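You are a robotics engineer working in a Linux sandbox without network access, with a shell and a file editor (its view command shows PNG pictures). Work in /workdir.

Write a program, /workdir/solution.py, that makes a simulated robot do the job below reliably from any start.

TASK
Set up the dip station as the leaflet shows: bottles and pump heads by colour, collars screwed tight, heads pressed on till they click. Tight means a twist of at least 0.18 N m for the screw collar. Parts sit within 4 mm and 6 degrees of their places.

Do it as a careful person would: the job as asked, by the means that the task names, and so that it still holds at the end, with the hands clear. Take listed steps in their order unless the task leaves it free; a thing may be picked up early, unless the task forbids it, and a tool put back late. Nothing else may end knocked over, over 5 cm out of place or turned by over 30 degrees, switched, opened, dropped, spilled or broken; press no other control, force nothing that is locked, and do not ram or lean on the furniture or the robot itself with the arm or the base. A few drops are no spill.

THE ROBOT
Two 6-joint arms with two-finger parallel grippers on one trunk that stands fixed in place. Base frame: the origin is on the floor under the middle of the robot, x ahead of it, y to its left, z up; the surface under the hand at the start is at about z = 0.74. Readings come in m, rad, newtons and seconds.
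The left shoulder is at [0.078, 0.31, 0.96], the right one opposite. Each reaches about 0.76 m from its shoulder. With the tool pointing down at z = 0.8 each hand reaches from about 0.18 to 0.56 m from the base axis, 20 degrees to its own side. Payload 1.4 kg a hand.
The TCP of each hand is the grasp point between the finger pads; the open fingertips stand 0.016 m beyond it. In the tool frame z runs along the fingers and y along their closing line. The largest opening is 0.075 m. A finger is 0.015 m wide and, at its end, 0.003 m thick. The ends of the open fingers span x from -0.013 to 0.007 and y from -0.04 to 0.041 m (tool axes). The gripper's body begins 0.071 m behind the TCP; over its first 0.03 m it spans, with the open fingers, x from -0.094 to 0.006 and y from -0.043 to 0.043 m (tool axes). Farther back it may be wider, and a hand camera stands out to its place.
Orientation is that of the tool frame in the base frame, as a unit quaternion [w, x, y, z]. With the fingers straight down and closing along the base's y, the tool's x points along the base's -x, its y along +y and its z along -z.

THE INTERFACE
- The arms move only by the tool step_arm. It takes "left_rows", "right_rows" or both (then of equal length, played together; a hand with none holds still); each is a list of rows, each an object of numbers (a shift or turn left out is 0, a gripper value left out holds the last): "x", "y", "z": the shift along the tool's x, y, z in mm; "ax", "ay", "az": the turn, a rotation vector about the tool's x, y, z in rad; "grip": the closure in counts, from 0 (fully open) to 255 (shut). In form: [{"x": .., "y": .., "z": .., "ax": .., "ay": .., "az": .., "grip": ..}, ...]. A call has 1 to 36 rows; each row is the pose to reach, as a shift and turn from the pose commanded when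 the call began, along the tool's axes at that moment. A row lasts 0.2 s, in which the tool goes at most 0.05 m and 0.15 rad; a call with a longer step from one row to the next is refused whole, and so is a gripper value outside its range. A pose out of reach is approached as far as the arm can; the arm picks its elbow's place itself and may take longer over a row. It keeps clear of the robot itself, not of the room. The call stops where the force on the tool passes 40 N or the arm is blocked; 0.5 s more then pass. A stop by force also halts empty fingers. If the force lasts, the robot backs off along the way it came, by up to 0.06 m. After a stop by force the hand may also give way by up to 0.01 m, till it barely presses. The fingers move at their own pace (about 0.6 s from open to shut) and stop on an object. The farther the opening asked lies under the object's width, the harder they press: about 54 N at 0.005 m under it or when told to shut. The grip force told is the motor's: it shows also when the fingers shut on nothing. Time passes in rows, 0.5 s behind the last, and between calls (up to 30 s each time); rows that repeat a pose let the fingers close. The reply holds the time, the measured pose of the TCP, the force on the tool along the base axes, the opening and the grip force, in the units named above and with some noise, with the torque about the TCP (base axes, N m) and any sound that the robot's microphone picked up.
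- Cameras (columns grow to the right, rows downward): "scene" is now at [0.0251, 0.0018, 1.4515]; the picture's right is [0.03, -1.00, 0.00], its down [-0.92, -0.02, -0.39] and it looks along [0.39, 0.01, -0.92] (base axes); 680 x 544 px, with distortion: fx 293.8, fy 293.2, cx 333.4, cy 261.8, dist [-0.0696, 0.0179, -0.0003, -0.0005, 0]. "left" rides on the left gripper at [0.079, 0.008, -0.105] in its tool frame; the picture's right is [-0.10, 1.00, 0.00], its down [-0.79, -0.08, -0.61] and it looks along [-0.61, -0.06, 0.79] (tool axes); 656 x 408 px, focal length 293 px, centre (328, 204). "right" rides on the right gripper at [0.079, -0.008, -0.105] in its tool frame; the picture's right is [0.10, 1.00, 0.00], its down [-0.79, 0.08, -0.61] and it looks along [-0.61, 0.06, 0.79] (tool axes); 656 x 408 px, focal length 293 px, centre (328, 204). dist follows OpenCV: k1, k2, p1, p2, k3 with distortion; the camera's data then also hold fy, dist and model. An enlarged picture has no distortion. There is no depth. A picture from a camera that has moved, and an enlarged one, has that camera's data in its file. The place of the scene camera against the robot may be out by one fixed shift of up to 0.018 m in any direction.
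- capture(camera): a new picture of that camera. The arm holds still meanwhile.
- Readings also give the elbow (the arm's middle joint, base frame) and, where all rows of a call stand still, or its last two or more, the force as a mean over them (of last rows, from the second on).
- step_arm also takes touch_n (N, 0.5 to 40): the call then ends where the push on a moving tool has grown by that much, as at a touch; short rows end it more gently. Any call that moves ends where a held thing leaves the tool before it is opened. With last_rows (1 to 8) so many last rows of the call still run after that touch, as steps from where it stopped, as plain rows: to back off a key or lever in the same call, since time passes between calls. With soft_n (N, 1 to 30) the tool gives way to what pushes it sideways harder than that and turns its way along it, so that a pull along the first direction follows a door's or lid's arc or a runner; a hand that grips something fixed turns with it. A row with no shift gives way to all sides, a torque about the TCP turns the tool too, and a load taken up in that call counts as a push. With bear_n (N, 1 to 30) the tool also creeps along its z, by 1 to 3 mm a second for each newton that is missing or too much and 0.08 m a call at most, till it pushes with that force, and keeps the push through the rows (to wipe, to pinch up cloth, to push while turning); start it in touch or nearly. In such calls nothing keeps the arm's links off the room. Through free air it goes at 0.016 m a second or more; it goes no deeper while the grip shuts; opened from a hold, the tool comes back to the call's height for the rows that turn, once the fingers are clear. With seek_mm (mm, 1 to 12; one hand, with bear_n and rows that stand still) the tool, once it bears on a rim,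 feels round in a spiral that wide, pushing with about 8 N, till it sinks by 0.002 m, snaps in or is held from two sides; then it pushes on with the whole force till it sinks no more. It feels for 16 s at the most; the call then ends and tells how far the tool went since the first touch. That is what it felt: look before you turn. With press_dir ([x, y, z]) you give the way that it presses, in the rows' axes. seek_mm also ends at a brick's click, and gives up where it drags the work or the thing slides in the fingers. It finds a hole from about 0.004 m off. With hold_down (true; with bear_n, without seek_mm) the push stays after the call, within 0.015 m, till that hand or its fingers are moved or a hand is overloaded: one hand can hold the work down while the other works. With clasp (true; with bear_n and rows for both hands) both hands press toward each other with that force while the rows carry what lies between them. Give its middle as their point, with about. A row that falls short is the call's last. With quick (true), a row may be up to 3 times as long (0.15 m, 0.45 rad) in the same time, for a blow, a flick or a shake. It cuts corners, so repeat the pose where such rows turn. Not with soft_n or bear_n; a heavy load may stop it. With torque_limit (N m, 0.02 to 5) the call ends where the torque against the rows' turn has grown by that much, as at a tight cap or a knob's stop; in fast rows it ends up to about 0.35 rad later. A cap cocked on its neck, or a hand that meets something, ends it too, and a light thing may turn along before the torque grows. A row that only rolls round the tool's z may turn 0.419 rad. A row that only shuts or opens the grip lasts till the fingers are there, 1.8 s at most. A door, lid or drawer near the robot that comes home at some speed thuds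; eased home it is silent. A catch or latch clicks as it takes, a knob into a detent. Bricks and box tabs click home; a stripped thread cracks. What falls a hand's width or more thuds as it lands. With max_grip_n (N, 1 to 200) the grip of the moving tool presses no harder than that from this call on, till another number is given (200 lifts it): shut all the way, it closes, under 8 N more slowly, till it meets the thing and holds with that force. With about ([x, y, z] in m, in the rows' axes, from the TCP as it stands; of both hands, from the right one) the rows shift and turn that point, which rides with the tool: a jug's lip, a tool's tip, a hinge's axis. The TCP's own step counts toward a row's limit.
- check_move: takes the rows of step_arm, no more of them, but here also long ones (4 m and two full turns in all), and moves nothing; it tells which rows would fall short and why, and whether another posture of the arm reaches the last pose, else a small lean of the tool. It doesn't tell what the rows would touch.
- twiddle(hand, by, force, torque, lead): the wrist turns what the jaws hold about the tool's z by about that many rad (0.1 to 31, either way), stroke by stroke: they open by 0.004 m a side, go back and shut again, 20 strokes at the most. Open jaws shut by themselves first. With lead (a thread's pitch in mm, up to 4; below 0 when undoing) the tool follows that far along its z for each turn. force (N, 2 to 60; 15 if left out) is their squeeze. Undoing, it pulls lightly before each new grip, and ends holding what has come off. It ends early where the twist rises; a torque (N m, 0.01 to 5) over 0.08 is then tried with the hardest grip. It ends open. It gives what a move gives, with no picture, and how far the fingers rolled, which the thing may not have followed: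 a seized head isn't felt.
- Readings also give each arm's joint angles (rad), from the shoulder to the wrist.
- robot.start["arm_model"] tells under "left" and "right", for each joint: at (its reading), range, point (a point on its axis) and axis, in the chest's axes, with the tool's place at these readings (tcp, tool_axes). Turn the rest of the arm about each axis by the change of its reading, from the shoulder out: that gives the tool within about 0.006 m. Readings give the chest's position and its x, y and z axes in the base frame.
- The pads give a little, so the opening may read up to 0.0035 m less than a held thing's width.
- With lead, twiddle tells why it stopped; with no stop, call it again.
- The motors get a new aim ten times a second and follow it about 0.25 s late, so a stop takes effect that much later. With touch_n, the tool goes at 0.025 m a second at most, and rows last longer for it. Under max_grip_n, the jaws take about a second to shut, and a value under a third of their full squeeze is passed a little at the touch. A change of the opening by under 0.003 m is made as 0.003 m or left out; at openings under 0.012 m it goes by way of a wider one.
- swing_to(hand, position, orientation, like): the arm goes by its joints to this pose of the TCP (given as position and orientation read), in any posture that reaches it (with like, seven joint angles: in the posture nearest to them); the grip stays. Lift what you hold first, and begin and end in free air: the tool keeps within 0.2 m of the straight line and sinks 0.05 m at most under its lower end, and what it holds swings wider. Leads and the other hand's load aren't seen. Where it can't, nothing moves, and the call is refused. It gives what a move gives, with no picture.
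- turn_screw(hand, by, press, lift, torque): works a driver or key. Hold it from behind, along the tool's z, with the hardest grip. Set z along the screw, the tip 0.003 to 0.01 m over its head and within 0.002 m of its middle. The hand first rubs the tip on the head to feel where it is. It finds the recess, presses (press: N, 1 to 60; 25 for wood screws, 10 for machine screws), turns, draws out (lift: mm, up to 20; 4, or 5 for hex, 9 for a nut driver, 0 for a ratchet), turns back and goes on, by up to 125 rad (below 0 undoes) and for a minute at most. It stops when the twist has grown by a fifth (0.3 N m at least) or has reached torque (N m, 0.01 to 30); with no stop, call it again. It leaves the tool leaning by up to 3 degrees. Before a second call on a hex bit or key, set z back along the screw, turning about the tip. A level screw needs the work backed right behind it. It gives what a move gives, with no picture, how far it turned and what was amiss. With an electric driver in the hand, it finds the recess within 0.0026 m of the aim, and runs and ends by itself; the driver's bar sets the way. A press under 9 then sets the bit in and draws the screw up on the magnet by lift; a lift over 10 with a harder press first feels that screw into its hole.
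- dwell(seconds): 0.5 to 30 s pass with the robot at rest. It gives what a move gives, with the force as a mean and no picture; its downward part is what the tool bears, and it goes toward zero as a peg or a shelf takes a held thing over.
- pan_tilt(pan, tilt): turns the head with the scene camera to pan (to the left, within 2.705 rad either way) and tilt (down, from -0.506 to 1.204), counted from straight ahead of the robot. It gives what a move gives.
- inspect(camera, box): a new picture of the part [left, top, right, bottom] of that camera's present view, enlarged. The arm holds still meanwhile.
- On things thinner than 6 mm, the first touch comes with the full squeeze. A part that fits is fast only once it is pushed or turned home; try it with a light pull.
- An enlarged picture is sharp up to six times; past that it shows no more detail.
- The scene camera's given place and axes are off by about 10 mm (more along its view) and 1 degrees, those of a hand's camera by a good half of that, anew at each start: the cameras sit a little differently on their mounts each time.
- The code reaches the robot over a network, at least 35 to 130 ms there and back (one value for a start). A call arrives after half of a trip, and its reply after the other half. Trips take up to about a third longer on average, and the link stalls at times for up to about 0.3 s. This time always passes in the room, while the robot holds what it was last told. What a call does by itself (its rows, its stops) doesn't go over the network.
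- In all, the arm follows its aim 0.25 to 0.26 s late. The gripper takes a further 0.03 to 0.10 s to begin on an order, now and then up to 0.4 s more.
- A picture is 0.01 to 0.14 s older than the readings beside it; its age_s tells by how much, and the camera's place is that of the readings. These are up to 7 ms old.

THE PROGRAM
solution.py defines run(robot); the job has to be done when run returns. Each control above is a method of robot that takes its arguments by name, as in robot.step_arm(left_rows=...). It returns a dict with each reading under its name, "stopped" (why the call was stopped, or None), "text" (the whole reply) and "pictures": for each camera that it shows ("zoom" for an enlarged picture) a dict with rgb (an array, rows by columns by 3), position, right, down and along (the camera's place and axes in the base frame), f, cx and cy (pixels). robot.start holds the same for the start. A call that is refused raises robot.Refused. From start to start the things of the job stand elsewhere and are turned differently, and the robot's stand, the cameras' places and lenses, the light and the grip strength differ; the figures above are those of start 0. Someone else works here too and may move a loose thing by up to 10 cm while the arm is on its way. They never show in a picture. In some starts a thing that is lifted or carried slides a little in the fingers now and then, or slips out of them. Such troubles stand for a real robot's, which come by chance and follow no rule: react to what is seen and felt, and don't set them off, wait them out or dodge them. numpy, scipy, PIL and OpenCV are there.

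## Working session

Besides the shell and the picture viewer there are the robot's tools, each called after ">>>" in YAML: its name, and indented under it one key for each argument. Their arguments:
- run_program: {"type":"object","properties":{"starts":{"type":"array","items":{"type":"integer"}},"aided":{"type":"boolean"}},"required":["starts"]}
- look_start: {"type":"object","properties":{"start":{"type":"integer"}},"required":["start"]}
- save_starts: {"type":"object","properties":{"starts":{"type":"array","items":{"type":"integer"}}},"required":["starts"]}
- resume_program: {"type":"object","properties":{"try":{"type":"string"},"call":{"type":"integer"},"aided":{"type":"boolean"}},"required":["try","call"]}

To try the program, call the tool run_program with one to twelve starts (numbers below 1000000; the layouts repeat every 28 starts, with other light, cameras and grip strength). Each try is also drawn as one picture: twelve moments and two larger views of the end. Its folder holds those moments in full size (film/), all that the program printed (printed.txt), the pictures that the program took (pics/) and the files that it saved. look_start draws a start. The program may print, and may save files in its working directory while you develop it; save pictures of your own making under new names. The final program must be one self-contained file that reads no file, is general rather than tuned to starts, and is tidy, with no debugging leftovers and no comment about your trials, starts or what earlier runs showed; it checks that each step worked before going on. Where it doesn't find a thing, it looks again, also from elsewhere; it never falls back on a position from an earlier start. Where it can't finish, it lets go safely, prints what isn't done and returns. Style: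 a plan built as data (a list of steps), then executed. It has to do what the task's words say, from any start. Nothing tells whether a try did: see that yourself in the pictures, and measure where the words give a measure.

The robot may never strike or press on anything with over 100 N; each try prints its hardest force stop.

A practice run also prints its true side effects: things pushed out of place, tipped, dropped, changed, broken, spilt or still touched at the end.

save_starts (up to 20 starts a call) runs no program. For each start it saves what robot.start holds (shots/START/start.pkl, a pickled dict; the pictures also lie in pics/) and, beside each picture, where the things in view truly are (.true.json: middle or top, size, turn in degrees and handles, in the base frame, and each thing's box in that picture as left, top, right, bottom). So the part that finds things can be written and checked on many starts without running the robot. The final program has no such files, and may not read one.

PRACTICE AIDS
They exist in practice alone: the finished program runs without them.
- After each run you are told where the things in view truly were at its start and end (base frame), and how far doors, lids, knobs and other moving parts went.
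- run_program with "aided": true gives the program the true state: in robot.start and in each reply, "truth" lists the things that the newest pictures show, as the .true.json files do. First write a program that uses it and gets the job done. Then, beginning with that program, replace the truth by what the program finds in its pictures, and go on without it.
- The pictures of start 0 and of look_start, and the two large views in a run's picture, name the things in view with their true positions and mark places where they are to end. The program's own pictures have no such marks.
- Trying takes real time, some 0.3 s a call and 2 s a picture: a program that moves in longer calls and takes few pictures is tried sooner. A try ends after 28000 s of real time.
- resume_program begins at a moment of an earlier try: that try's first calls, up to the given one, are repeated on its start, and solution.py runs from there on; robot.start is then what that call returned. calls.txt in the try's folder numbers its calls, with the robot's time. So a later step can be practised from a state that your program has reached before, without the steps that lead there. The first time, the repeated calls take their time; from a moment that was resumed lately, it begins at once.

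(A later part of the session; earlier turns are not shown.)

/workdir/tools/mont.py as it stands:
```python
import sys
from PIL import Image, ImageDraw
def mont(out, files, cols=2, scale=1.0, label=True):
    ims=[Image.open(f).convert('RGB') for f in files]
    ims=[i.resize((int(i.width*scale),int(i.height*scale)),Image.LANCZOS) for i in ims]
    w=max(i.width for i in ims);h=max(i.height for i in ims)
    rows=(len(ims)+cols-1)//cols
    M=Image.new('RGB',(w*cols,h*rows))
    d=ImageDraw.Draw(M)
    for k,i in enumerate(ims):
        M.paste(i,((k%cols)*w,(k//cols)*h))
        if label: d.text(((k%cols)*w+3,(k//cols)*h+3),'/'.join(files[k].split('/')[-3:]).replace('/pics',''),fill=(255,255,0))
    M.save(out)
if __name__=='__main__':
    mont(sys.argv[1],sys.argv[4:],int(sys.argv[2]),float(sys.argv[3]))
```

```bash
cd /workdir && cat src/a_math.py src/b_solid.py tools/hooks.py tools/offline.py tools/dry.py tools/build.py tools/sum.sh
```

```text
from collections import namedtuple
from itertools import permutations

import cv2
import numpy as np
from scipy.linalg import block_diag
from scipy.ndimage import distance_transform_edt
from scipy.spatial import ConvexHull
from scipy.spatial.transform import Rotation

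MM = 1e-3
DEG = np.pi / 180
UP = np.array([0., 0., 1.])


# ---------------------------------------------------------------- poses

def turn(vector):
    return Rotation.from_rotvec(np.asarray(vector, float)).as_matrix()


def turn_vector(matrix):
    return Rotation.from_matrix(matrix).as_rotvec()


def pose(position=(0, 0, 0), axes=None):
    out = np.eye(4)
    out[:3, 3] = position
    if axes is not None:
        out[:3, :3] = axes
    return out


def upright(position, yaw=0.):
    return pose(position, turn(UP * yaw))


def inverse(p):
    return pose(-p[:3, :3].T @ p[:3, 3], p[:3, :3].T)


def apply(p, points):
    return np.asarray(points) @ p[:3, :3].T + p[:3, 3]


def nudged(p, change):
    """A pose shifted by change[:3] and turned about its own origin by change[3:] (outer axes)."""
    return pose(p[:3, 3] + change[:3], turn(change[3:]) @ p[:3, :3])


def shifted(p, shift):
    return pose(p[:3, 3] + shift, p[:3, :3])


def difference(a, b):
    """The change that nudges b into a."""
    return np.r_[a[:3, 3] - b[:3, 3], turn_vector(a[:3, :3] @ b[:3, :3].T)]


def tool_axes(heading, lean):
    """Fingers pointing down, leaning out by `lean` toward `heading`, closing along a level line."""
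    return turn(UP * heading) @ turn([0, -lean, 0]) @ np.diag([-1., 1., -1.])


def yaw_of(p):
    return np.arctan2(p[1, 0] - p[0, 1], p[0, 0] + p[1, 1])


def tilt_of(p):
    return np.arccos(np.clip(p[2, 2], -1, 1))


def wrap(angle, period=2 * np.pi):
    return (angle + period / 2) % period - period / 2


def norm(v):
    return np.linalg.norm(v, axis=-1)


def unit(v):
    return v / np.maximum(norm(v), 1e-12)[..., None]


# ---------------------------------------------------------------- shapes

PAINTS = ('any', 'hole', 'table', 'finger', 'black', 'red', 'yellow', 'green', 'white', 'wood', 'steel')
TELLING = range(PAINTS.index('black'), len(PAINTS))


class Solid:
    """A convex piece of one paint, from its corner points in mm. Its edges are looked for unless mute."""

    def __init__(self, points, paint, mute=False):
        points = np.asarray(points, float) * MM
        hull = ConvexHull(points)
        self.points = points[hull.vertices]
        self.paint, self.mute = PAINTS.index(paint), mute
        _, first = np.unique(np.round(hull.equations * [1e4, 1e4, 1e4, 1e5]), axis=0, return_index=True)
        self.planes = hull.equations[first]
        self.low, self.high = points.min(0), points.max(0)
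        self.centre = (self.low + self.high) / 2
        self.radius = norm(points - self.centre).max()
        face = np.repeat(np.arange(len(hull.simplices)), 3)
        other = hull.neighbors.ravel()
        ends = np.stack([np.roll(hull.simplices, -k, 1).ravel() for k in (1, 2)], 1)
        left, right = hull.equations[face, :3], hull.equations[other, :3]
        keep = (face < other) & (np.sum(left * right, 1) < 1 - 1e-7)
        self.edges = np.hstack([points[ends[:, 0]], points[ends[:, 1]], left, right])[keep]


def box(x, y, z, paint, **options):
    return Solid([(a, b, c) for a in x for b in y for c in z], paint, **options)


def lathe(profile, paint, sides=24, at=(0, 0), **options):
    """A round piece from (radius, height) pairs."""
    angles = np.arange(sides) * 2 * np.pi / sides
    grow = 2 / (1 + np.cos(np.pi / sides))
    return Solid([(at[0] + grow * r * np.cos(a), at[1] + grow * r * np.sin(a), z)
                  for r, z in profile for a in angles], paint, **options)


def rounded_box(x, y, z, radius, paint, bevels=(0, 0)):
    """A box with round upright edges, whose lower and upper edges are rounded by the bevels."""
    steps = np.radians([0, 30, 60, 90])
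    rings = [(radius - bevel * (1 - np.cos(a)), level + inward * bevel * (1 - np.sin(a)))
             for level, inward, bevel in zip(z, (1, -1), bevels) for a in steps]
    points = [(cx + sx * r * np.cos(a), cy + sy * r * np.sin(a), height) for r, height in rings for a in steps
              for sx, cx in ((-1, x[0] + radius), (1, x[1] - radius)) for sy, cy in ((-1, y[0] + radius), (1, y[1] - radius))]
    return Solid(np.unique(np.round(points, 6), axis=0), paint)


def walls(x, y, z, thickness, paint, **options):
    """Four walls whose outer faces span x and y."""
    return [box((x[0], x[0] + thickness), y, z, paint, **options), box((x[1] - thickness, x[1]), y, z, paint, **options),
            box(x, (y[0], y[0] + thickness), z, paint, **options), box(x, (y[1] - thickness, y[1]), z, paint, **options)]


class Frame:
    """A place, given in its parent's axes, and the solids that ride on it."""

    def __init__(self, name, solids=(), local=None, parent=None):
        self.name, self.solids, self.parent = name, list(solids), parent
        self.local = np.eye(4) if local is None else local

    @property
    def world(self):
        return self.local if self.parent is None else self.parent.world @ self.local

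    @property
    def position(self):
        return self.world[:3, 3]

    def chain(self):
        return [self] + (self.parent.chain() if self.parent else [])

    def hand_to(self, parent):
        world = self.world
        self.parent = parent
        self.local = world if parent is None else inverse(parent.world) @ world


def cast(frames, eye, rays):
    """What each unit ray from the eye meets first: distance, normal, paint, frame and solid numbers."""
    count = len(rays)
    distance, normal = np.full(count, np.inf), np.zeros((count, 3))
    paint, owner, piece = np.zeros(count, int), np.full(count, -1), np.full(count, -1)
    for i, frame in enumerate(frames):
        world = frame.world
        origin, local = apply(inverse(world), eye), rays @ world[:3, :3]
        for j, solid in enumerate(frame.solids):
            to_centre = solid.centre - origin
            gap = to_centre @ to_centre - solid.radius ** 2
            near = np.flatnonzero(local @ to_centre > np.sqrt(gap)) if gap > 0 else np.arange(count)
            if not len(near):
                continue
            height = solid.planes[:, :3] @ origin + solid.planes[:, 3]
            slope = local[near] @ solid.planes[:, :3].T
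            slope[np.abs(slope) < 1e-12] = 1e-12
            along = -height / slope
            entries = np.where(slope < 0, along, -np.inf)
            face = entries.argmax(1)
            enter = entries[np.arange(len(near)), face]
            hit = (enter > 0) & (enter <= np.where(slope > 0, along, np.inf).min(1)) & (enter < distance[near] - 1e-7)
            near = near[hit]
            distance[near], normal[near] = enter[hit], solid.planes[face[hit], :3] @ world[:3, :3].T
            paint[near], owner[near], piece[near] = solid.paint, i, j
    return distance, normal, paint, owner, piece


def gaps(frames, points, cap=0.06):
    """How far each point is from the nearest solid at least, up to a cap."""
    out = np.full(len(points), cap)
    for frame in frames:
        local = apply(inverse(frame.world), points)
        low, high = np.min([s.low for s in frame.solids], 0), np.max([s.high for s in frame.solids], 0)
        close = np.flatnonzero(np.all((local > low - cap) & (local < high + cap), 1))
        local = local[close]
        for solid in frame.solids:
            near = np.all((local > solid.low - cap) & (local < solid.high + cap), 1)
            gap = (local[near] @ solid.planes[:, :3].T + solid.planes[:, 3]).max(1)
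            out[close[near]] = np.minimum(out[close[near]], gap)
    return out


def skin(solids, spacing):
    """Points along the solids' edges, about this far apart."""
    edges = np.vstack([solid.edges for solid in solids])
    points = np.vstack([np.linspace(e[:3], e[3:6], int(norm(e[3:6] - e[:3]) / spacing) + 2) for e in edges])
    return points[np.unique(np.round(points / spacing), axis=0, return_index=True)[1]]


# ================================================================ development hooks
import pickle, time, sys, traceback, os
np.set_printoptions(precision=1, suppress=True, linewidth=200)
U = np.r_[[MM] * 3, [DEG] * 3]
DEV = dict(calls=0, clock=0, truth=[], log=[], job=None, quiet=False)
_G = globals(); Kind.__new__.__defaults__ = (None,) * len(Kind._fields)
class _P(pickle.Pickler):
    def persistent_id(s, o):
        if o is DEV.get('robot'): return 'robot'
        if isinstance(o, type) and _G.get(o.__name__) is o and o.__module__ == Job.__module__: return o.__name__
class _U(pickle.Unpickler):
    def persistent_load(s, n): return DEV.get('robot') if n == 'robot' else _G[n]
def say(*a):
    if 'robot' in DEV:
        with open('log.txt', 'a') as f: print(f"[{DEV['calls']} {DEV['clock']:.0f}s]", *a, file=f)
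    else: print(*a)
def checkpoint(job, step):
    with open(f"ck_{DEV['calls']:04d}.pkl", 'wb') as f: _P(f).dump((job, step))
_call = Hand.call
def _logged(self, name, aims=(), **a):
    DEV['calls'] += 1
    r = _call(self, name, aims, **a)
    DEV['clock'] = r.get('clock', DEV['clock']); DEV['reply'] = r
    if r.get('truth'): DEV['truth'] = r['truth']
    extra = [l for l in r['text'].split('\n') if not l.startswith(('left', 'right', 'chest', 'clock', 'head', 'truth')) and name != 'capture']
    extra = [e[:200] for e in extra if e != r['stopped'] and 'stopped' not in e and 'times; it has' not in e]
    if r.get('stopped') or extra: say('   robot:', self.side, (r['stopped'] or '').replace('the force on the tool changed by as much as was asked', 'TOUCH').split('; the commanded pose now')[0][:230], extra or '')
    DEV['log'].append(dict(call=DEV['calls'], name=name, side=self.side, args={k: v for k, v in a.items() if 'rows' not in k}, pose=self.pose, angles=self.angles, aim=self.aim,
                           force=self.force, torque=self.torque, opening=self.opening, clock=DEV['clock']))
    return r
Hand.call = _logged
_play = Hand.play
def _play2(self, *a, **k):
    r = _play(self, *a, **k); DEV['log'][-1]['aim'] = self.aim; return r
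Hand.play = _play2
def draw(pic, frames, wanted=None, s=2, g=.8):
    im = cv2.resize((255 * (pic.raw / 255.) ** g).astype(np.uint8), None, fx=s, fy=s, interpolation=cv2.INTER_CUBIC)
    e = outline(pic, frames, wanted or frames, spacing=5)
    if e:
        o, w = edge_candidates(pic, e, 3); ok = np.max((w > .15) * (np.abs(o) < 1.3), 1)
        for p, k in zip(e['pixels'], ok):
            cv2.circle(im, tuple(((p + .5) * s * 16 - 8).astype(int)), 16, (0, 255, 255) if k else (255, 0, 255), -1, cv2.LINE_AA, 4)
    return np.ascontiguousarray(im[::-1, ::-1, ::-1])
def snap(pic, tag=''):
    sc = DEV['job'].scene
    cv2.imwrite(f"ov_{DEV['calls']:04d}_{pic.frame.parent.name[0]}{tag}.jpg", draw(pic, [sc.table] + sc.known(), sc.known()))
def rel(thing):
    sc = DEV['job'].scene
    return difference(inverse(sc.station.world) @ thing.world, np.eye(4)) / U
def truth_of(thing):
    key = thing.name.split()[-1]; sc = DEV['job'].scene; best = None
    mid = apply(inverse(sc.station.world) @ thing.world, (thing.skin.min(0) + thing.skin.max(0)) / 2) + [.608, 0, .74]
    for t in DEV['truth']:
        if t['name'].split()[-1] == key and (thing.colour or '') in t['name']:
            d = mid - t['centre']
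            if best is None or norm(d) < norm(best[0]): best = d, t
    if not best: return ''
    return f"err {best[0] / MM} yaw {wrap(rel(thing)[5] - best[1]['yaw'] - 90, thing.kind.period):.1f} tilt {best[1].get('tilt')}"
def dev_collar(job, hand, collar):
    job.other(hand).picture(); y = rel(collar)[1] * MM
    return [(t['yaw'], t['tilt']) for t in DEV['truth'] if abs(t['centre'][1] - y) < .02 and abs(t['centre'][0] - .608) < .02]
_find = Scene.find
def _find2(self, picture, thing, *a, **k):
    t = time.process_time(); r = _find(self, picture, thing, *a, **k)
    if r: say('  found', thing.name, '%.2f %d w%.2f m%.2f g%.2f s%.2f' % DEV['accepted'][2:8], rel(thing), truth_of(thing), f'{time.process_time() - t:.1f}s')
    return r
Scene.find = _find2
_fit = Scene.sight
def _fit2(self, *a):
    f = _fit(self, *a); DEV['fit'] = f; DEV.setdefault('fits', []).append(f); return f
Scene.sight = _fit2
_look = Scene.look
def _look2(self, hand, focus=None, zoom=None):
    before = hand.pose; DEV['fits'] = []; t = time.process_time()
    r = _look(self, hand, focus, zoom)
    for f in DEV['fits'][:1]: say('  look', hand.side, 'zoom' if zoom is not None else '', '%.2f %d' % f[2:4], difference(hand.pose, before) / U, [m.name for m in f.missing] or '', f'{time.process_time() - t:.1f}s')
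    if not focus: snap(r[0])
    return r
Scene.look = _look2
_accept = Scene.accept
def _accept2(self, s): DEV['accepted'] = s; _accept(self, s)
Scene.accept = _accept2
_confirm = Scene.confirm
def _confirm2(self, pictures, thing, *a, **k):
    before = thing.world; DEV['fits'] = []; r = _confirm(self, pictures, thing, *a, **k); A, B, *C = DEV['fits']; B = ([c for c in C if c is DEV['accepted']] + [B])[0]
    say('  confirm', thing.name, r, '%.2f %d w%.2f m%.2f' % A[2:6], 'WIDE %.2f %d w%.2f m%.2f' % B[2:6] if DEV['accepted'] is B else '', 'moved', difference(thing.world, before) / U, truth_of(thing))
    for p in pictures: snap(p)
    return r
Scene.confirm = _confirm2
_attempt = Job.attempt
class _Stop(BaseException): pass
def _attempt2(self, step):
    texts = [s.text for stage in self.plan() for s in stage]; k = texts.index(step.text)
    if step.text in DEV['done']: return True
    say('STEP', k, step.text); checkpoint(self, list(DEV['done']))
    if k >= LAST and k < len(texts) - 1: raise _Stop
    def action(*a):
        try: step.action(*a)
        except Trouble as e: say('TROUBLE', e); raise
        except ValueError: say(traceback.format_exc()); raise
    ok = _attempt(self, Step(step.text, action, step.arguments))
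    if ok: DEV['done'].append(step.text)
    return ok
Job.attempt = _attempt2
def run(robot):
    DEV['robot'] = robot; DEV['reply'] = robot.start; DEV['truth'] = robot.start.get('truth', []); DEV['done'] = []
    if RESUME:
        job, DEV['done'] = _U(open(RESUME, 'rb')).load(); DEV['calls'] = int(RESUME[-8:-4])
        for h in job.hands: h.drift = getattr(h, 'drift', np.zeros(6))
        for h in job.hands: h.read(robot.start)
        for t in job.scene.things: t.kind = KINDS[t.name.split()[-1]]
    else: job = Job(robot)
    DEV['job'] = job
    try:
        if 'prepare' in _G: prepare(job)
        if 'experiment' in _G and RESUME: experiment(job)
        else:
            try:
                left = job.execute(job.plan()); checkpoint(job, DEV['done'])
                say('LEFT', [s.text for s in left]); print('left:', len(left))
            except _Stop: pass
            if 'experiment' in _G: experiment(job)
    except Exception as e: say(traceback.format_exc()); print('EXC', repr(e)); checkpoint(job, DEV['done'])
    say('END')
    pickle.dump(DEV['log'], open('log.pkl', 'wb'))
import subprocess,sys
subprocess.run(['python','/workdir/tools/build.py','--out','/tmp/sol_off.py'],stdout=subprocess.DEVNULL)
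exec(compile(open('/tmp/sol_off.py').read(),'/tmp/sol_off.py','exec'))
import json,glob
def load(path):
    job,step=_U(open(path,'rb')).load();DEV['job']=job;DEV['done']=step if isinstance(step,list) else []
    for t in job.scene.things:
        t.kind=KINDS[t.name.split()[-1]]
        if not hasattr(t,'trust'):t.trust=SURE;t.haunts=[]
    job.scene.disturbed=True
    for h in job.hands:h.drift=getattr(h,'drift',np.zeros(6))
    return job
def pics_of(run):
    """call number -> (side, data)"""
    log=pickle.load(open(run+'/log.pkl','rb'));log=[l for l in log if l['name'] in('capture','inspect')]
    files=[f for f in sorted(glob.glob(run+'/pics/*.json'),key=lambda f:int(f.split('/')[-1].split('_')[0])) if '/000_' not in f and 'true' not in f]
    files=files[-len(log):]
    return {l['call']:(l,f) for l,f in zip(log,files)}
def picture_of(job,entry):
    l,f=entry;d=json.load(open(f));d['rgb']=cv2.imread(f[:-4]+'png')[...,::-1]
    hand=job.hands[l['side']=='right']
    hand.locate(camera_pose(d)@inverse(hand.told_mount));hand.opening=l['opening']
    for finger,side in zip(hand.fingers,(1,-1)):finger.local=pose([0,side*hand.opening/2,0])
    return hand,Picture(d,hand.camera,[hand.frame]+[Frame('finger',f.solids,f.local,hand.frame) for f in hand.fingers],hand.tint)
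"""kinematic dry run: ideal robot, no vision"""
exec(open('/workdir/tools/offline.py').read())
class Fake:
    def __init__(s,job):s.job=job;s.t=0;s.calls=0;s.turn={};s.verbose=False
def _dry_play(self,aims,opening=None,**o):
    F=DEV['fake'];F.t+=.2*len(aims)+.6;F.calls+=1;stopped=None;text=''
    P=self.linkage.reach(np.array([self.aim,*aims]))[0]
    if 'torque_limit' in o:
        F.turn[0]=F.turn.get(0,0)+1
        if F.turn[0]%8==0:stopped='the torque grew'
    self.torque=np.array([0,0,.7 if sys._getframe(2).f_code.co_name=='twist_home' else 0])
    self.aim=aims[-1];self.readings=self.angles=np.clip(self.angles,self.aim-FRICTION-BACKLASH,self.aim+FRICTION+BACKLASH)
    self.frame.local=nudged(self.linkage.true_poses(self.angles[None],self.calibration)[0],self.slack)
    if 'touch_n' in o and self.held:self.frame.local=raised(self.pose,3*MM);self.aim=self.readings=self.angles=self.postures([nudged(self.pose,-self.slack)])[0]
    if opening is not None:
        if opening==0:
            t=min(F.job.scene.known(),key=lambda t:norm(apply(t.world,UP*t.kind.height)-self.pose[:3,3]));opening=t.kind.width
        self.opening=opening
        for finger,side in zip(self.fingers,(1,-1)):finger.local=pose([0,side*opening/2,0])
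    return dict(stopped=stopped,text='click')
def dry(job):
    DEV['fake']=Fake(job);DEV['job']=job
    Hand.play=_dry_play;Scene.look=lambda s,*a,**k:[None];Scene.confirm=lambda s,p,t,*a,**k:setattr(t,'trust',SURE) or True;globals()['dev_collar']=lambda *a:0
    Hand.press=lambda s,*a:dict(stopped=None,text='click')
    globals()['checkpoint']=lambda *a:None
    globals()['say']=lambda *a:print(*a) if a[0].startswith(('HOP','ARC','TROUBLE')) else None
    return DEV['fake']
import sys,glob,argparse
p=argparse.ArgumentParser();p.add_argument('--final',action='store_true');p.add_argument('--resume');p.add_argument('--last',type=int,default=999);p.add_argument('--exp');p.add_argument('--out',default='/workdir/solution.py')
a=p.parse_args()
s=''.join(open(f).read() for f in sorted(glob.glob('/workdir/src/*.py')))
if not a.final:
    s+=open('/workdir/tools/hooks.py').read()+f'\nRESUME={("/workdir/"+a.resume) if a.resume else None!r}\nLAST={a.last}\n'
    if a.exp:s+=open(a.exp).read()
compile(s,'solution.py','exec');open(a.out,'w').write(s);print(len(s.split('\n')),'lines')
#!/bin/bash
for d in "$@"; do echo "== $d $(tail -1 $d/log.txt)"; grep -A0 "TROUBLE\|Error\|LEFT\|not in\|thud\|left the tool\|40 N\|blocked\|crack" $d/log.txt | cut -c1-${W:-170} | head -${N:-25}; done
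```

```bash
cd /workdir && cat src/e_arm.py
```

```text
# ---------------------------------------------------------------- arms

JOINTS = [0, 1, 3, 4, 5, 6]
FRICTION = np.array([1.2, 5.5, 1.5, 11, 10, 7.5]) * 1e-3
BACKLASH = np.array([2.7, 1.6, 1, 1, 2.5, 1]) * 1e-3
COMPLIANCE = np.array([5, 5, 4, 85, 85, 85]) * 1e-3
RUN_UP = np.array([3, 11, 8, -17, 8, 8]) * 1e-3
FULL_OPENING = 75 * MM
LOST, SEEN, SURE = range(3)


class Trouble(Exception):
    """A step didn't work; it may be tried again."""


class Linkage:
    """An arm as the robot describes it: a turning base, three parallel joints, a wrist swing and a roll."""

    def __init__(self, model, chest):
        points = apply(chest, np.array(model['point'])[JOINTS])
        axes = unit(np.array(model['axis'])[JOINTS]) @ chest[:3, :3].T
        tool = chest @ pose(model['tcp'], Rotation.from_matrix(np.array(model['tool_axes']).T).as_matrix())
        wrist = points[4] + axes[4] * ((points[5] - points[4]) @ axes[4])
        self.base = np.r_[points[0, :2], points[1, 2]]
        self.lengths = norm(np.diff([self.base, *points[1:4], wrist], axis=0))
        self.wrist = apply(inverse(tool), wrist)
        start = self.angles(tool[None])[0]
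        senses = np.sign(np.sum(axes * [difference(p, tool)[3:] for p in self.reach(start + 0.1 * np.eye(6))[0]], 1))
        self.limits = np.sort(start + senses * (np.array(model['range']).T - model['at'])[:, JOINTS], 0)

    def reach(self, angles):
        """Tool poses for rows of joint angles, and the places of shoulder, elbow, wrist pitch and wrist."""
        slopes = np.c_[np.full(len(angles), np.pi / 2), np.cumsum(angles[:, 1:4], 1)]
        out = np.c_[np.cos(angles[:, 0]), np.sin(angles[:, 0]), np.zeros(len(angles))]
        links = np.sin(slopes)[..., None] * out[:, None] + np.cos(slopes)[..., None] * UP
        joints = self.base + np.cumsum(links * self.lengths[:, None], 1)
        poses = np.tile(np.eye(4), (len(angles), 1, 1))
        poses[:, :3, :3] = Rotation.from_euler('ZYX', np.c_[angles[:, 0], slopes[:, 3], angles[:, 4]]).as_matrix() @ \
            turn(angles[:, 5:] * UP)
        poses[:, :3, 3] = joints[:, 3] - poses[:, :3, :3] @ self.wrist
        return poses, joints

    def angles(self, poses):
        """Joint angles for tool poses; the elbow is straight for those out of reach."""
        inset, upper, lower, last = self.lengths
        wrist = poses[:, :3, 3] + poses[:, :3, :3] @ self.wrist - self.base
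        heading = np.arctan2(wrist[:, 1], wrist[:, 0])
        axes = turn(-heading[:, None] * UP) @ poses[:, :3, :3]
        slope = np.arctan2(axes[:, 0, 2], axes[:, 2, 2]) % (2 * np.pi)
        out, up = norm(wrist[:, :2]) - inset - last * np.sin(slope), wrist[:, 2] - last * np.cos(slope)
        bend = np.arccos(np.clip((out ** 2 + up ** 2 - upper ** 2 - lower ** 2) / (2 * upper * lower), -1, 1))
        shoulder = np.arctan2(out, up) - np.arctan2(lower * np.sin(bend), upper + lower * np.cos(bend))
        return np.c_[heading, shoulder, bend, slope - shoulder - bend, -np.arcsin(np.clip(axes[:, 1, 2], -1, 1)),
                     np.arctan2(axes[:, 1, 0], axes[:, 1, 1])]

    def room(self, angles):
        """How far each posture is from a joint's limit or a straight elbow, in rad."""
        limit = np.minimum(angles - self.limits[0], self.limits[1] - angles).min(1)
        return np.minimum(limit, np.minimum((angles[:, 2] - 0.2) / 2, 1.3 - np.abs(angles[:, 4])))

    def sag(self, angles, calibration):
        """What the joints truly stand beyond their readings: an offset, and a give under the arm's weight."""
        poses, joints = self.reach(angles)
        out = poses[:, None, :3, 3] - joints
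        side = np.c_[-np.sin(angles[:, 0]), np.cos(angles[:, 0]), np.zeros(len(angles))]
        axes = np.stack([side, side, side, unit(np.cross(side, joints[:, 3] - joints[:, 2]))], 1)
        return calibration[:6] - np.pad(np.cross(axes, out)[..., 2] * calibration[6:10], ((0, 0), (1, 1)))

    def true_poses(self, angles, calibration):
        base, tool = self.misplacement(calibration)
        return base @ self.reach(angles + self.sag(angles, calibration))[0] @ tool

    def read_angles(self, poses, calibration):
        """The joint readings at which the tool truly stands at these poses."""
        base, tool = self.misplacement(calibration)
        angles = self.angles(inverse(base) @ poses @ inverse(tool))
        readings = angles - self.sag(angles - calibration[:6], calibration)
        readings[angles[:, 2] == 0, 2] = 0
        return readings

    def misplacement(self, calibration):
        return nudged(pose(self.base), calibration[10:16]) @ pose(-self.base), nudged(np.eye(4), calibration[16:])

    def sensitivity(self, angles, calibration):
        """How the true pose changes with each number of the calibration."""
        here = self.true_poses(angles[None], calibration)[0]
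        return np.array([difference(self.true_poses(angles[None], calibration + step)[0], here)
                         for step in np.eye(len(calibration)) * 1e-5]).T / 1e-5

    def calibration_spread(self):
        """Joint offsets, gives, and misplacements of base and tool; the base makes up for the offsets near the robot."""
        root = block_diag(np.diag([.7, 1, 1, 3.5, 2.5, 3]) * DEG, np.eye(4) * 0.025, spread((5, 5, 8), .5), spread(1, .25))
        home = self.angles(pose(self.base + [.26, 0, .05], tool_axes(0, 0))[None])[0]
        root[10:13, :10] = -self.sensitivity(home, np.zeros(len(root)))[:3, :10] @ root[:10, :10]
        return root


class Belief:
    """The joint covariance of all that is estimated, in named blocks."""

    def __init__(self):
        self.blocks, self.covariance = {}, np.zeros((0, 0))

    def loosen(self, key, root, keep=1.):
        """Scales what is known about a block by keep, and adds doubt."""
        if key not in self.blocks:
            self.blocks[key] = slice(len(self.covariance), len(self.covariance) + len(root))
            self.covariance = np.pad(self.covariance, (0, len(root)))
        block = self.blocks[key]
        self.covariance[block] *= keep
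        self.covariance[:, block] *= keep
        self.covariance[block, block] += root @ root.T

    def rows(self, parts):
        """A pose's change as a linear map of the whole state, from its map of each block."""
        out = np.zeros((6, len(self.covariance)))
        for key, part in parts.items():
            out[:, self.blocks[key]] = part
        return out


class Hand:
    """One arm: where its tool truly is, and how to move it there."""

    SLACK, JOLT = spread(1, 0.2), spread(0.6, 0.1)

    def __init__(self, robot, side, belief, hands):
        self.robot, self.side, self.belief, self.hands = robot, side, belief, hands
        start = robot.start
        self.sign = 1 if side == 'left' else -1
        self.linkage = Linkage(start['arm_model'][side], pose(start['chest position'], np.array(start['chest axes']).T))
        self.frame = Frame(side, PALM)
        self.fingers = [Frame('finger', finger_solids(s, s == self.sign), parent=self.frame) for s in (1, -1)]
        lens = start['pictures'][side]
        self.lens = np.array(lens['rgb'].shape[1::-1]), lens['f'], np.array([lens['cx'], lens['cy']])
        self.told_mount = inverse(self.told_pose(start)) @ camera_pose(lens)
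        self.camera = Frame('camera', local=self.told_mount, parent=self.frame)
        self.tint, self.held = np.zeros(3), None
        root = self.linkage.calibration_spread()
        self.calibration, self.slack, self.backlash, self.drift = np.zeros(len(root)), np.zeros(6), np.zeros(6), np.zeros(6)
        belief.loosen(self, root)
        belief.loosen(self.frame, self.SLACK)
        self.angles = self.readings = self.aim = self.linkage.angles(self.told_pose(start)[None])[0]
        self.read(start)

    @property
    def pose(self):
        return self.frame.local

    def told_pose(self, reply):
        w, x, y, z = reply[self.side + '_orientation']
        return pose(reply[self.side + '_position'], Rotation.from_quat([x, y, z, w]).as_matrix())

    def locate(self, told, aims=()):
        """Takes in a reading of the tool's pose, reached by way of these joint aims."""
        readings, way, run = self.linkage.angles(told[None])[0], [self.readings], np.zeros(6)
        for aim in aims:
            way.append(np.clip(way[-1], aim + self.drift - FRICTION, aim + self.drift + FRICTION))
            run = np.where((way[-1] - way[-2]) * run < 0, 0, run) + way[-1] - way[-2]
        self.run = np.where(np.abs(run) > 0.008, run, run + readings - way[-1])
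        way = [self.readings, *np.where(np.abs(way - way[-1]) < 0.008, readings, way)[1:], readings]
        for step in np.diff(way, axis=0):
            self.backlash = np.clip(self.backlash - step, -BACKLASH, BACKLASH)
        moved = np.abs(way - self.readings).max()
        keep = np.exp(-moved / 0.25)
        self.belief.loosen(self.frame, self.SLACK * np.sqrt(1 - keep ** 2) + self.JOLT * min(moved / 0.006, 1) * keep, keep)
        self.readings, self.angles, self.slack = readings, readings + self.backlash, self.slack * keep
        self.frame.local = nudged(self.linkage.true_poses(self.angles[None], self.calibration)[0], self.slack)

    def read(self, reply, aims=()):
        self.locate(self.told_pose(reply), aims)
        self.opening = reply[self.side + '_opening']
        self.force = np.array(reply.get(self.side + '_mean force', reply[self.side + '_force']), float)
        self.torque = np.array(reply[self.side + '_torque'], float)
        for finger, side in zip(self.fingers, (1, -1)):
            finger.local = pose([0, side * self.opening / 2, 0])

    def dependence(self):
        return {self: self.linkage.sensitivity(self.angles, self.calibration), self.frame: np.eye(6)}

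    def correct(self, change):
        """Takes in a change of what is believed; what the calibration doesn't explain of it counts as slack."""
        self.frame.local = nudged(self.pose, self.belief.rows(self.dependence()) @ change)
        self.calibration = self.calibration + change[self.belief.blocks[self]]
        self.slack = difference(self.pose, self.linkage.true_poses(self.angles[None], self.calibration)[0])

    def call(self, name, aims=(), **arguments):
        try:
            reply = getattr(self.robot, name)(**arguments)
        except self.robot.Refused as refusal:
            raise Trouble(f'the robot refused a call: {refusal}') from None
        for hand in self.hands:
            if hand.side + '_orientation' in reply:
                hand.read(reply, aims if hand is self and not reply['stopped'] else ())
        return reply

    def picture(self, zoom=None):
        """A new picture; round a point to zoom on, it is enlarged till a pixel there is under half a millimetre."""
        if zoom is None:
            data = self.call('capture', camera=self.side)['pictures'][self.side]
        else:
            (size, focal, centre), point = self.lens, apply(inverse(self.camera.world), zoom)
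            half = size / 2 * np.clip(0.45 * MM * focal / point[2], 0.2, 1)
            middle = np.clip(point[:2] / point[2] * focal + centre, half, size - half)
            data = self.call('inspect', camera=self.side, box=[int(v) for v in (*middle - half, *middle + half)])['pictures']['zoom']
        self.locate(camera_pose(data) @ inverse(self.told_mount))
        fingers = [Frame('finger', f.solids, f.local, self.frame) for f in self.fingers]
        return Picture(data, self.camera, [self.frame] + fingers, self.tint)

    def postures(self, poses):
        return self.linkage.read_angles(np.asarray(poses), self.calibration)

    def follow(self, path, opening=None, rest=1, run_up=False, **options):
        """Plays true tool poses, leading each joint by its friction and backlash. What load or push there is stays.
        With a run-up, every joint slides into the last pose, and always from the same side."""
        band, postures = FRICTION + BACKLASH, list(self.postures([nudged(p, -self.slack) for p in path]))
        postures[-1:-1] = [postures[-1] - share * RUN_UP for share in (1, 1, 0.5)] * run_up
        self.aim, self.drift, aims, last = self.aim + self.drift, np.zeros(6), [], self.angles
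        lead = np.clip((self.aim - self.angles) / band, -1, 1)
        for angles in postures:
            lead, last = np.clip(lead + (angles - last) / 0.003, -1, 1), angles
            aims.append(angles + lead * band)
        return self.play(aims + aims[-1:] * rest, opening, **options)

    def reckon(self, sliding):
        """Finds how far the aims that the joints follow have drifted from those kept here, by load and by the scatter of the
        robot's command. A joint that slides trails its aim by its friction; it also tells of those that stick."""
        low, high = (self.readings - self.aim + FRICTION * np.where(side * sliding < -0.0025, -side, side) for side in (-1, 1))
        miss = np.clip(self.drift, low, high) - self.drift
        tool = self.linkage.reach(self.readings[None])[0][0]
        scatter = self.linkage.angles(np.array([shifted(tool, shift) for shift in np.eye(3) * 0.7 * MM])) - self.readings
        covariance, telling = scatter.T @ scatter + np.diag(0.3 * FRICTION) ** 2, miss != 0
        change = covariance[:, telling] @ np.linalg.solve(covariance[telling][:, telling], miss[telling])
        self.drift = np.clip(self.drift + change, low, high)

    def play(self, aims, opening=None, **options):
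        """Plays joint aims as rows, split where they are too long, until a call is stopped."""
        ends = [self.aim, *aims]
        poses = self.linkage.reach(np.array(ends))[0]
        counts = [int(norm(difference(a, b).reshape(2, 3) / [[0.045], [0.135]]).max()) + 1 for a, b in zip(poses, poses[1:])]
        aims = [aim for a, b, count in zip(ends, aims, counts) for aim in np.linspace(a, b, count + 1)[1:]]
        for first in range(0, len(aims), 36):
            start, *poses = self.linkage.reach(np.array([self.aim, *aims[first:first + 36]]))[0]
            steps = [difference(inverse(start) @ p, np.eye(4)) * [1e3, 1e3, 1e3, 1, 1, 1] for p in poses]
            rows = [dict(zip(('x', 'y', 'z', 'ax', 'ay', 'az'), map(float, step))) for step in steps]
            if opening is not None:
                rows[0]['grip'] = int(np.clip(255 * (1 - opening / FULL_OPENING), 0, 255))
            if 'bear_n' in options:
                options['press_dir'] = [float(v) for v in -start[2, :3]]
            reply = self.call('step_arm', aims[first:first + 36], **{self.side + '_rows': rows}, **options)
            self.aim, stopped = aims[first + len(rows) - 1], reply['stopped'] or ''
            if "row's line" in stopped:
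                way = np.vstack([np.linspace(a, b, 8) for a, b in zip(aims, aims[1:] + aims[-1:])])
                self.aim = way[norm(self.linkage.reach(way)[0][:, :3, 3] - reply[self.side + '_position']).argmin()]
            elif stopped or 'bear_n' in options:
                self.aim, self.drift = self.readings, np.zeros(6)
            self.reckon(self.run * (not stopped))
            if stopped:
                break
        if self.held and self.opening < 3 * MM:
            thing, self.held = self.held, None
            thing.hand_to(None)
            thing.trust = LOST
            raise Trouble(f'the {thing.name} slipped out of the fingers')
        return reply

    def still(self, rows=1, opening=None, **options):
        return self.play([self.aim] * rows, opening, **options)

    def press(self, force, rows):
        """Adds to the downward push, leading each soft joint by what it gives, so that the tool keeps its pose."""
        here, *moved = self.linkage.reach(np.vstack([self.angles, self.angles + 1e-4 * np.eye(6)]))[0][:, 2, 3]
        give = force * COMPLIANCE * (here - np.array(moved)) / 1e-4
        return self.play([self.aim + give * min(row / rows, 1) for row in range(1, rows + 3)])

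    def move(self, goal, step=0.02, **options):
        return self.follow(between(self.pose, goal, step), **options)

    def settle(self, goal, tolerance, tries):
        """Brings the tool, or the foot of what it holds, onto a goal close by."""
        point = self.held.local if self.held else np.eye(4)
        for _ in range(tries):
            if norm(difference(goal @ point, self.pose @ point) * [1, 1, .35, .04, .04, .06]) < tolerance:
                break
            self.move(goal, run_up=True)


def camera_pose(data):
    return pose(data['position'], Rotation.from_matrix(np.array([data['right'], data['down'], data['along']]).T).as_matrix())


def between(a, b, step, long_way=False):
    """Poses on the straight way from a to b, b included; the turn about the upright is made apart from the rest."""
    spin = yaw_of(b[:3, :3] @ a[:3, :3].T)
    lean = turn_vector(turn(-UP * spin) @ b[:3, :3] @ a[:3, :3].T)
    spin -= long_way * np.sign(spin) * 2 * np.pi
    count = int(max(norm(b[:3, 3] - a[:3, 3]), 0.3 * (abs(spin) + norm(lean))) / step) + 1
    shares = np.arange(1, count + 1)[:, None] / count
    poses = np.tile(np.eye(4), (count, 1, 1))
    poses[:, :3, 3] = a[:3, 3] + shares * (b[:3, 3] - a[:3, 3])
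    poses[:, :3, :3] = turn(shares * spin * UP) @ turn(shares * lean) @ a[:3, :3]
    return poses
```

```bash
cd /workdir && head -c 7000 runs/041_start9/log.txt; ls runs/041_start9 | head -50; ls runs/041_start9/pics | head -20; ls runs shots
```

```text
[0 0s] STEP 0 check the left camera
[6 5s] STEP 1 check the right camera
[12 9s] STEP 2 find the parts
[16 16s]   found station 0.66 370 w0.63 m0.92 g0.90 s0.94 [0. 0. 0. 0. 0. 0.]  1.2s
[16 16s]   found rack 0.59 107 w0.48 m0.83 g0.76 s0.89 [  20.4 -298.8   -0.     0.     0.    -0.1]  0.9s
[16 16s]   found yellow bottle 0.74 73 w0.69 m0.81 g0.82 s0.91 [-51.4 226.1   0.    0.   -0.   -4.1] err [1.6 0.1 0. ] yaw 0.9 tilt 0 0.7s
[16 16s]   found green bottle 0.87 156 w0.84 m0.87 g0.95 s1.00 [-129.1  392.     0.     0.    -0.    86.8] err [0.9 0.  0. ] yaw -0.2 tilt 0 0.7s
[16 16s]   found collar 1.00 36 w1.00 m1.00 g0.96 s1.00 [-119.6 -269.7   -0.     0.     0.     1.2] err [ 1.4 -1.7  0. ] yaw 6.2 tilt 0 0.2s
[16 16s]   found collar 1.00 32 w1.00 m0.99 g0.92 s1.00 [ -57.2 -210.6   -0.     0.     0.     1.2] err [ 0.8 -0.6  0. ] yaw -4.8 tilt 0 0.3s
[16 16s]   found collar 0.97 31 w0.92 m0.99 g0.97 s1.00 [ -77.5 -391.9   -0.     0.     0.     1.1] err [ 1.5 -1.9  0. ] yaw -1.9 tilt 0 0.3s
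[16 16s]   found red head 0.81 35 w0.79 m0.97 g0.80 s1.00 [-232.3 -294.2   -0.     0.     0.  -106.6] err [ 1.3 -3.5 -0.5] yaw -1.6 tilt 0 0.6s
[16 16s]   found yellow head 0.81 39 w0.72 m0.90 g0.84 s1.00 [-225.  -392.3   -0.     0.     0.  -103. ] err [ 1.7 -5.3 -0.5] yaw 1.0 tilt 0 0.5s
[16 16s]   found green head 0.88 43 w0.86 m0.97 g0.92 s1.00 [-232.6 -104.2   -0.     0.     0.   -67.8] err [ 1.2 -2.  -0.5] yaw 0.2 tilt 0 0.5s
[18 26s]   look left  0.72 945 [-1.  -0.6 -1.5 -0.1  0.1  0.1]  0.4s
[18 26s]   found red bottle 0.86 99 w0.80 m0.91 g0.71 s0.83 [ 47.5 244.3   0.    0.   -0.   -7. ] err [1.5 0.2 0. ] yaw 0.0 tilt 0 0.7s
[20 31s]   look left  0.70 707 [ 0.2 -0.5  0.9 -0.1 -0.4  0.3]  0.2s
[20 31s]   found pan 0.75 53 w0.75 m0.98 g0.94 s0.84 [109.6 331.8   0.    0.   -0.    2.7] err [363.6 158.8   0. ] yaw -34.3 tilt 0 0.7s
[22 35s]   look left  0.78 696 [ 1.2 -0.1 -0.9  0.   0.   0.1]  0.3s
[24 38s]   look left  0.73 744 [ 1.1  0.9 -1.7 -0.4  0.1 -0. ]  0.3s
[26 42s]   look right  0.72 1154 [-13.5   8.9   5.5   3.   -4.   -0.9] ['pan'] 1.1s
[28 45s]   look right  0.74 1149 [-2.7 -3.8 -0.7  0.2 -0.3 -0.1]  0.3s
[30 48s]   look right  0.74 1078 [ 0.  -0.2  0.8  0.3 -0.2  0.2]  0.3s
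[32 52s]   look right  0.77 1113 [ 0.7  0.1 -0.   0.3  0.  -0. ]  0.3s
[32 52s] STEP 3 put the drip pan into its recess
[32 52s] TROUBLE no grasp takes the pan to its place
[34 56s] STEP 3 put the drip pan into its recess
[34 56s] TROUBLE no grasp takes the pan to its place
[36 59s] STEP 3 put the drip pan into its recess
[36 59s] TROUBLE no grasp takes the pan to its place
[38 62s] STEP 3 put the drip pan into its recess
[38 62s] TROUBLE no grasp takes the pan to its place
[40 66s] STEP 3 put the drip pan into its recess
[40 66s] TROUBLE no grasp takes the pan to its place
[42 69s] STEP 3 put the drip pan into its recess
[42 69s] TROUBLE no grasp takes the pan to its place
[44 72s] STEP 3 put the drip pan into its recess
[44 72s] TROUBLE no grasp takes the pan to its place
[46 75s] STEP 16 take the hands clear
[48 78s]   look right  0.76 945 [-0.9 -0.2 -0.4  0.4  0.1 -0. ]  0.2s
[48 78s] LEFT ['put the drip pan into its recess', 'put the middle bottle into its pocket', 'put the left bottle into its pocket', 'put the right bottle into its pocket', 'put a pump into the left bottle', 'put a pump into the middle bottle', 'put a pump into the right bottle', 'screw a collar onto the left bottle', 'screw a collar onto the middle bottle', 'screw a collar onto the right bottle', 'press the head onto the middle pump', 'press the head onto the left pump', 'press the head onto the right pump', 'take the hands clear']
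[48 78s] END
calls.txt
ck_0000.pkl
ck_0006.pkl
ck_0012.pkl
ck_0032.pkl
ck_0034.pkl
ck_0036.pkl
ck_0038.pkl
ck_0040.pkl
ck_0042.pkl
ck_0044.pkl
ck_0046.pkl
ck_0048.pkl
film
film.png
log.pkl
log.txt
ov_0014_r.jpg
ov_0016_l.jpg
ov_0018_l.jpg
ov_0020_l.jpg
ov_0022_l.jpg
ov_0024_l.jpg
ov_0026_r.jpg
ov_0028_r.jpg
ov_0030_r.jpg
ov_0032_r.jpg
ov_0048_r.jpg
pics
printed.txt
solution.py
000_left.json
000_left.png
000_right.json
000_right.png
000_scene.json
000_scene.png
002_left.json
002_left.png
004_left.json
004_left.png
006_left.json
006_left.png
009_right.json
009_right.png
011_right.json
011_right.png
013_right.json
013_right.png
016_right.json
016_right.png
runs:
001_start0
003_start11
004_start0
004_start8
005_start0
006_start0
006_start8
007_start0
007_start3
007_start8
008_start0
009_start0
010_start0
011_start0
012_start0
013_start0
014_start3
015_start3
016_start3
017_start3
018_start3
019_start3
020_start3
021_start3
022_start3
023_start3
024_start3
025_start3
026_start1
026_start2
026_start4
026_start5
026_start6
026_start7
027_start6
028_start6
029_start6
030_start6
031_start6
032_start4
033_start4
034_start4
035_start4
036_start4
037_start0
037_start2
037_start3
037_start5
037_start6
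037_start7
038_start2
039_start2
040_start2
041_start0
041_start2
041_start3
041_start5
041_start8
041_start9

shots:
0
1
10
11
12
13
2
3
4
5
6
7
8
9
```

```bash
cd /workdir && python tools/mont.py /tmp/m.jpg 2 0.6 runs/041_start9/ov_0016_l.jpg runs/041_start9/ov_0018_l.jpg runs/041_start9/ov_0020_l.jpg runs/041_start9/ov_0022_l.jpg runs/041_start9/ov_0024_l.jpg runs/041_start9/ov_0026_r.jpg
```

```text
(no output)
```

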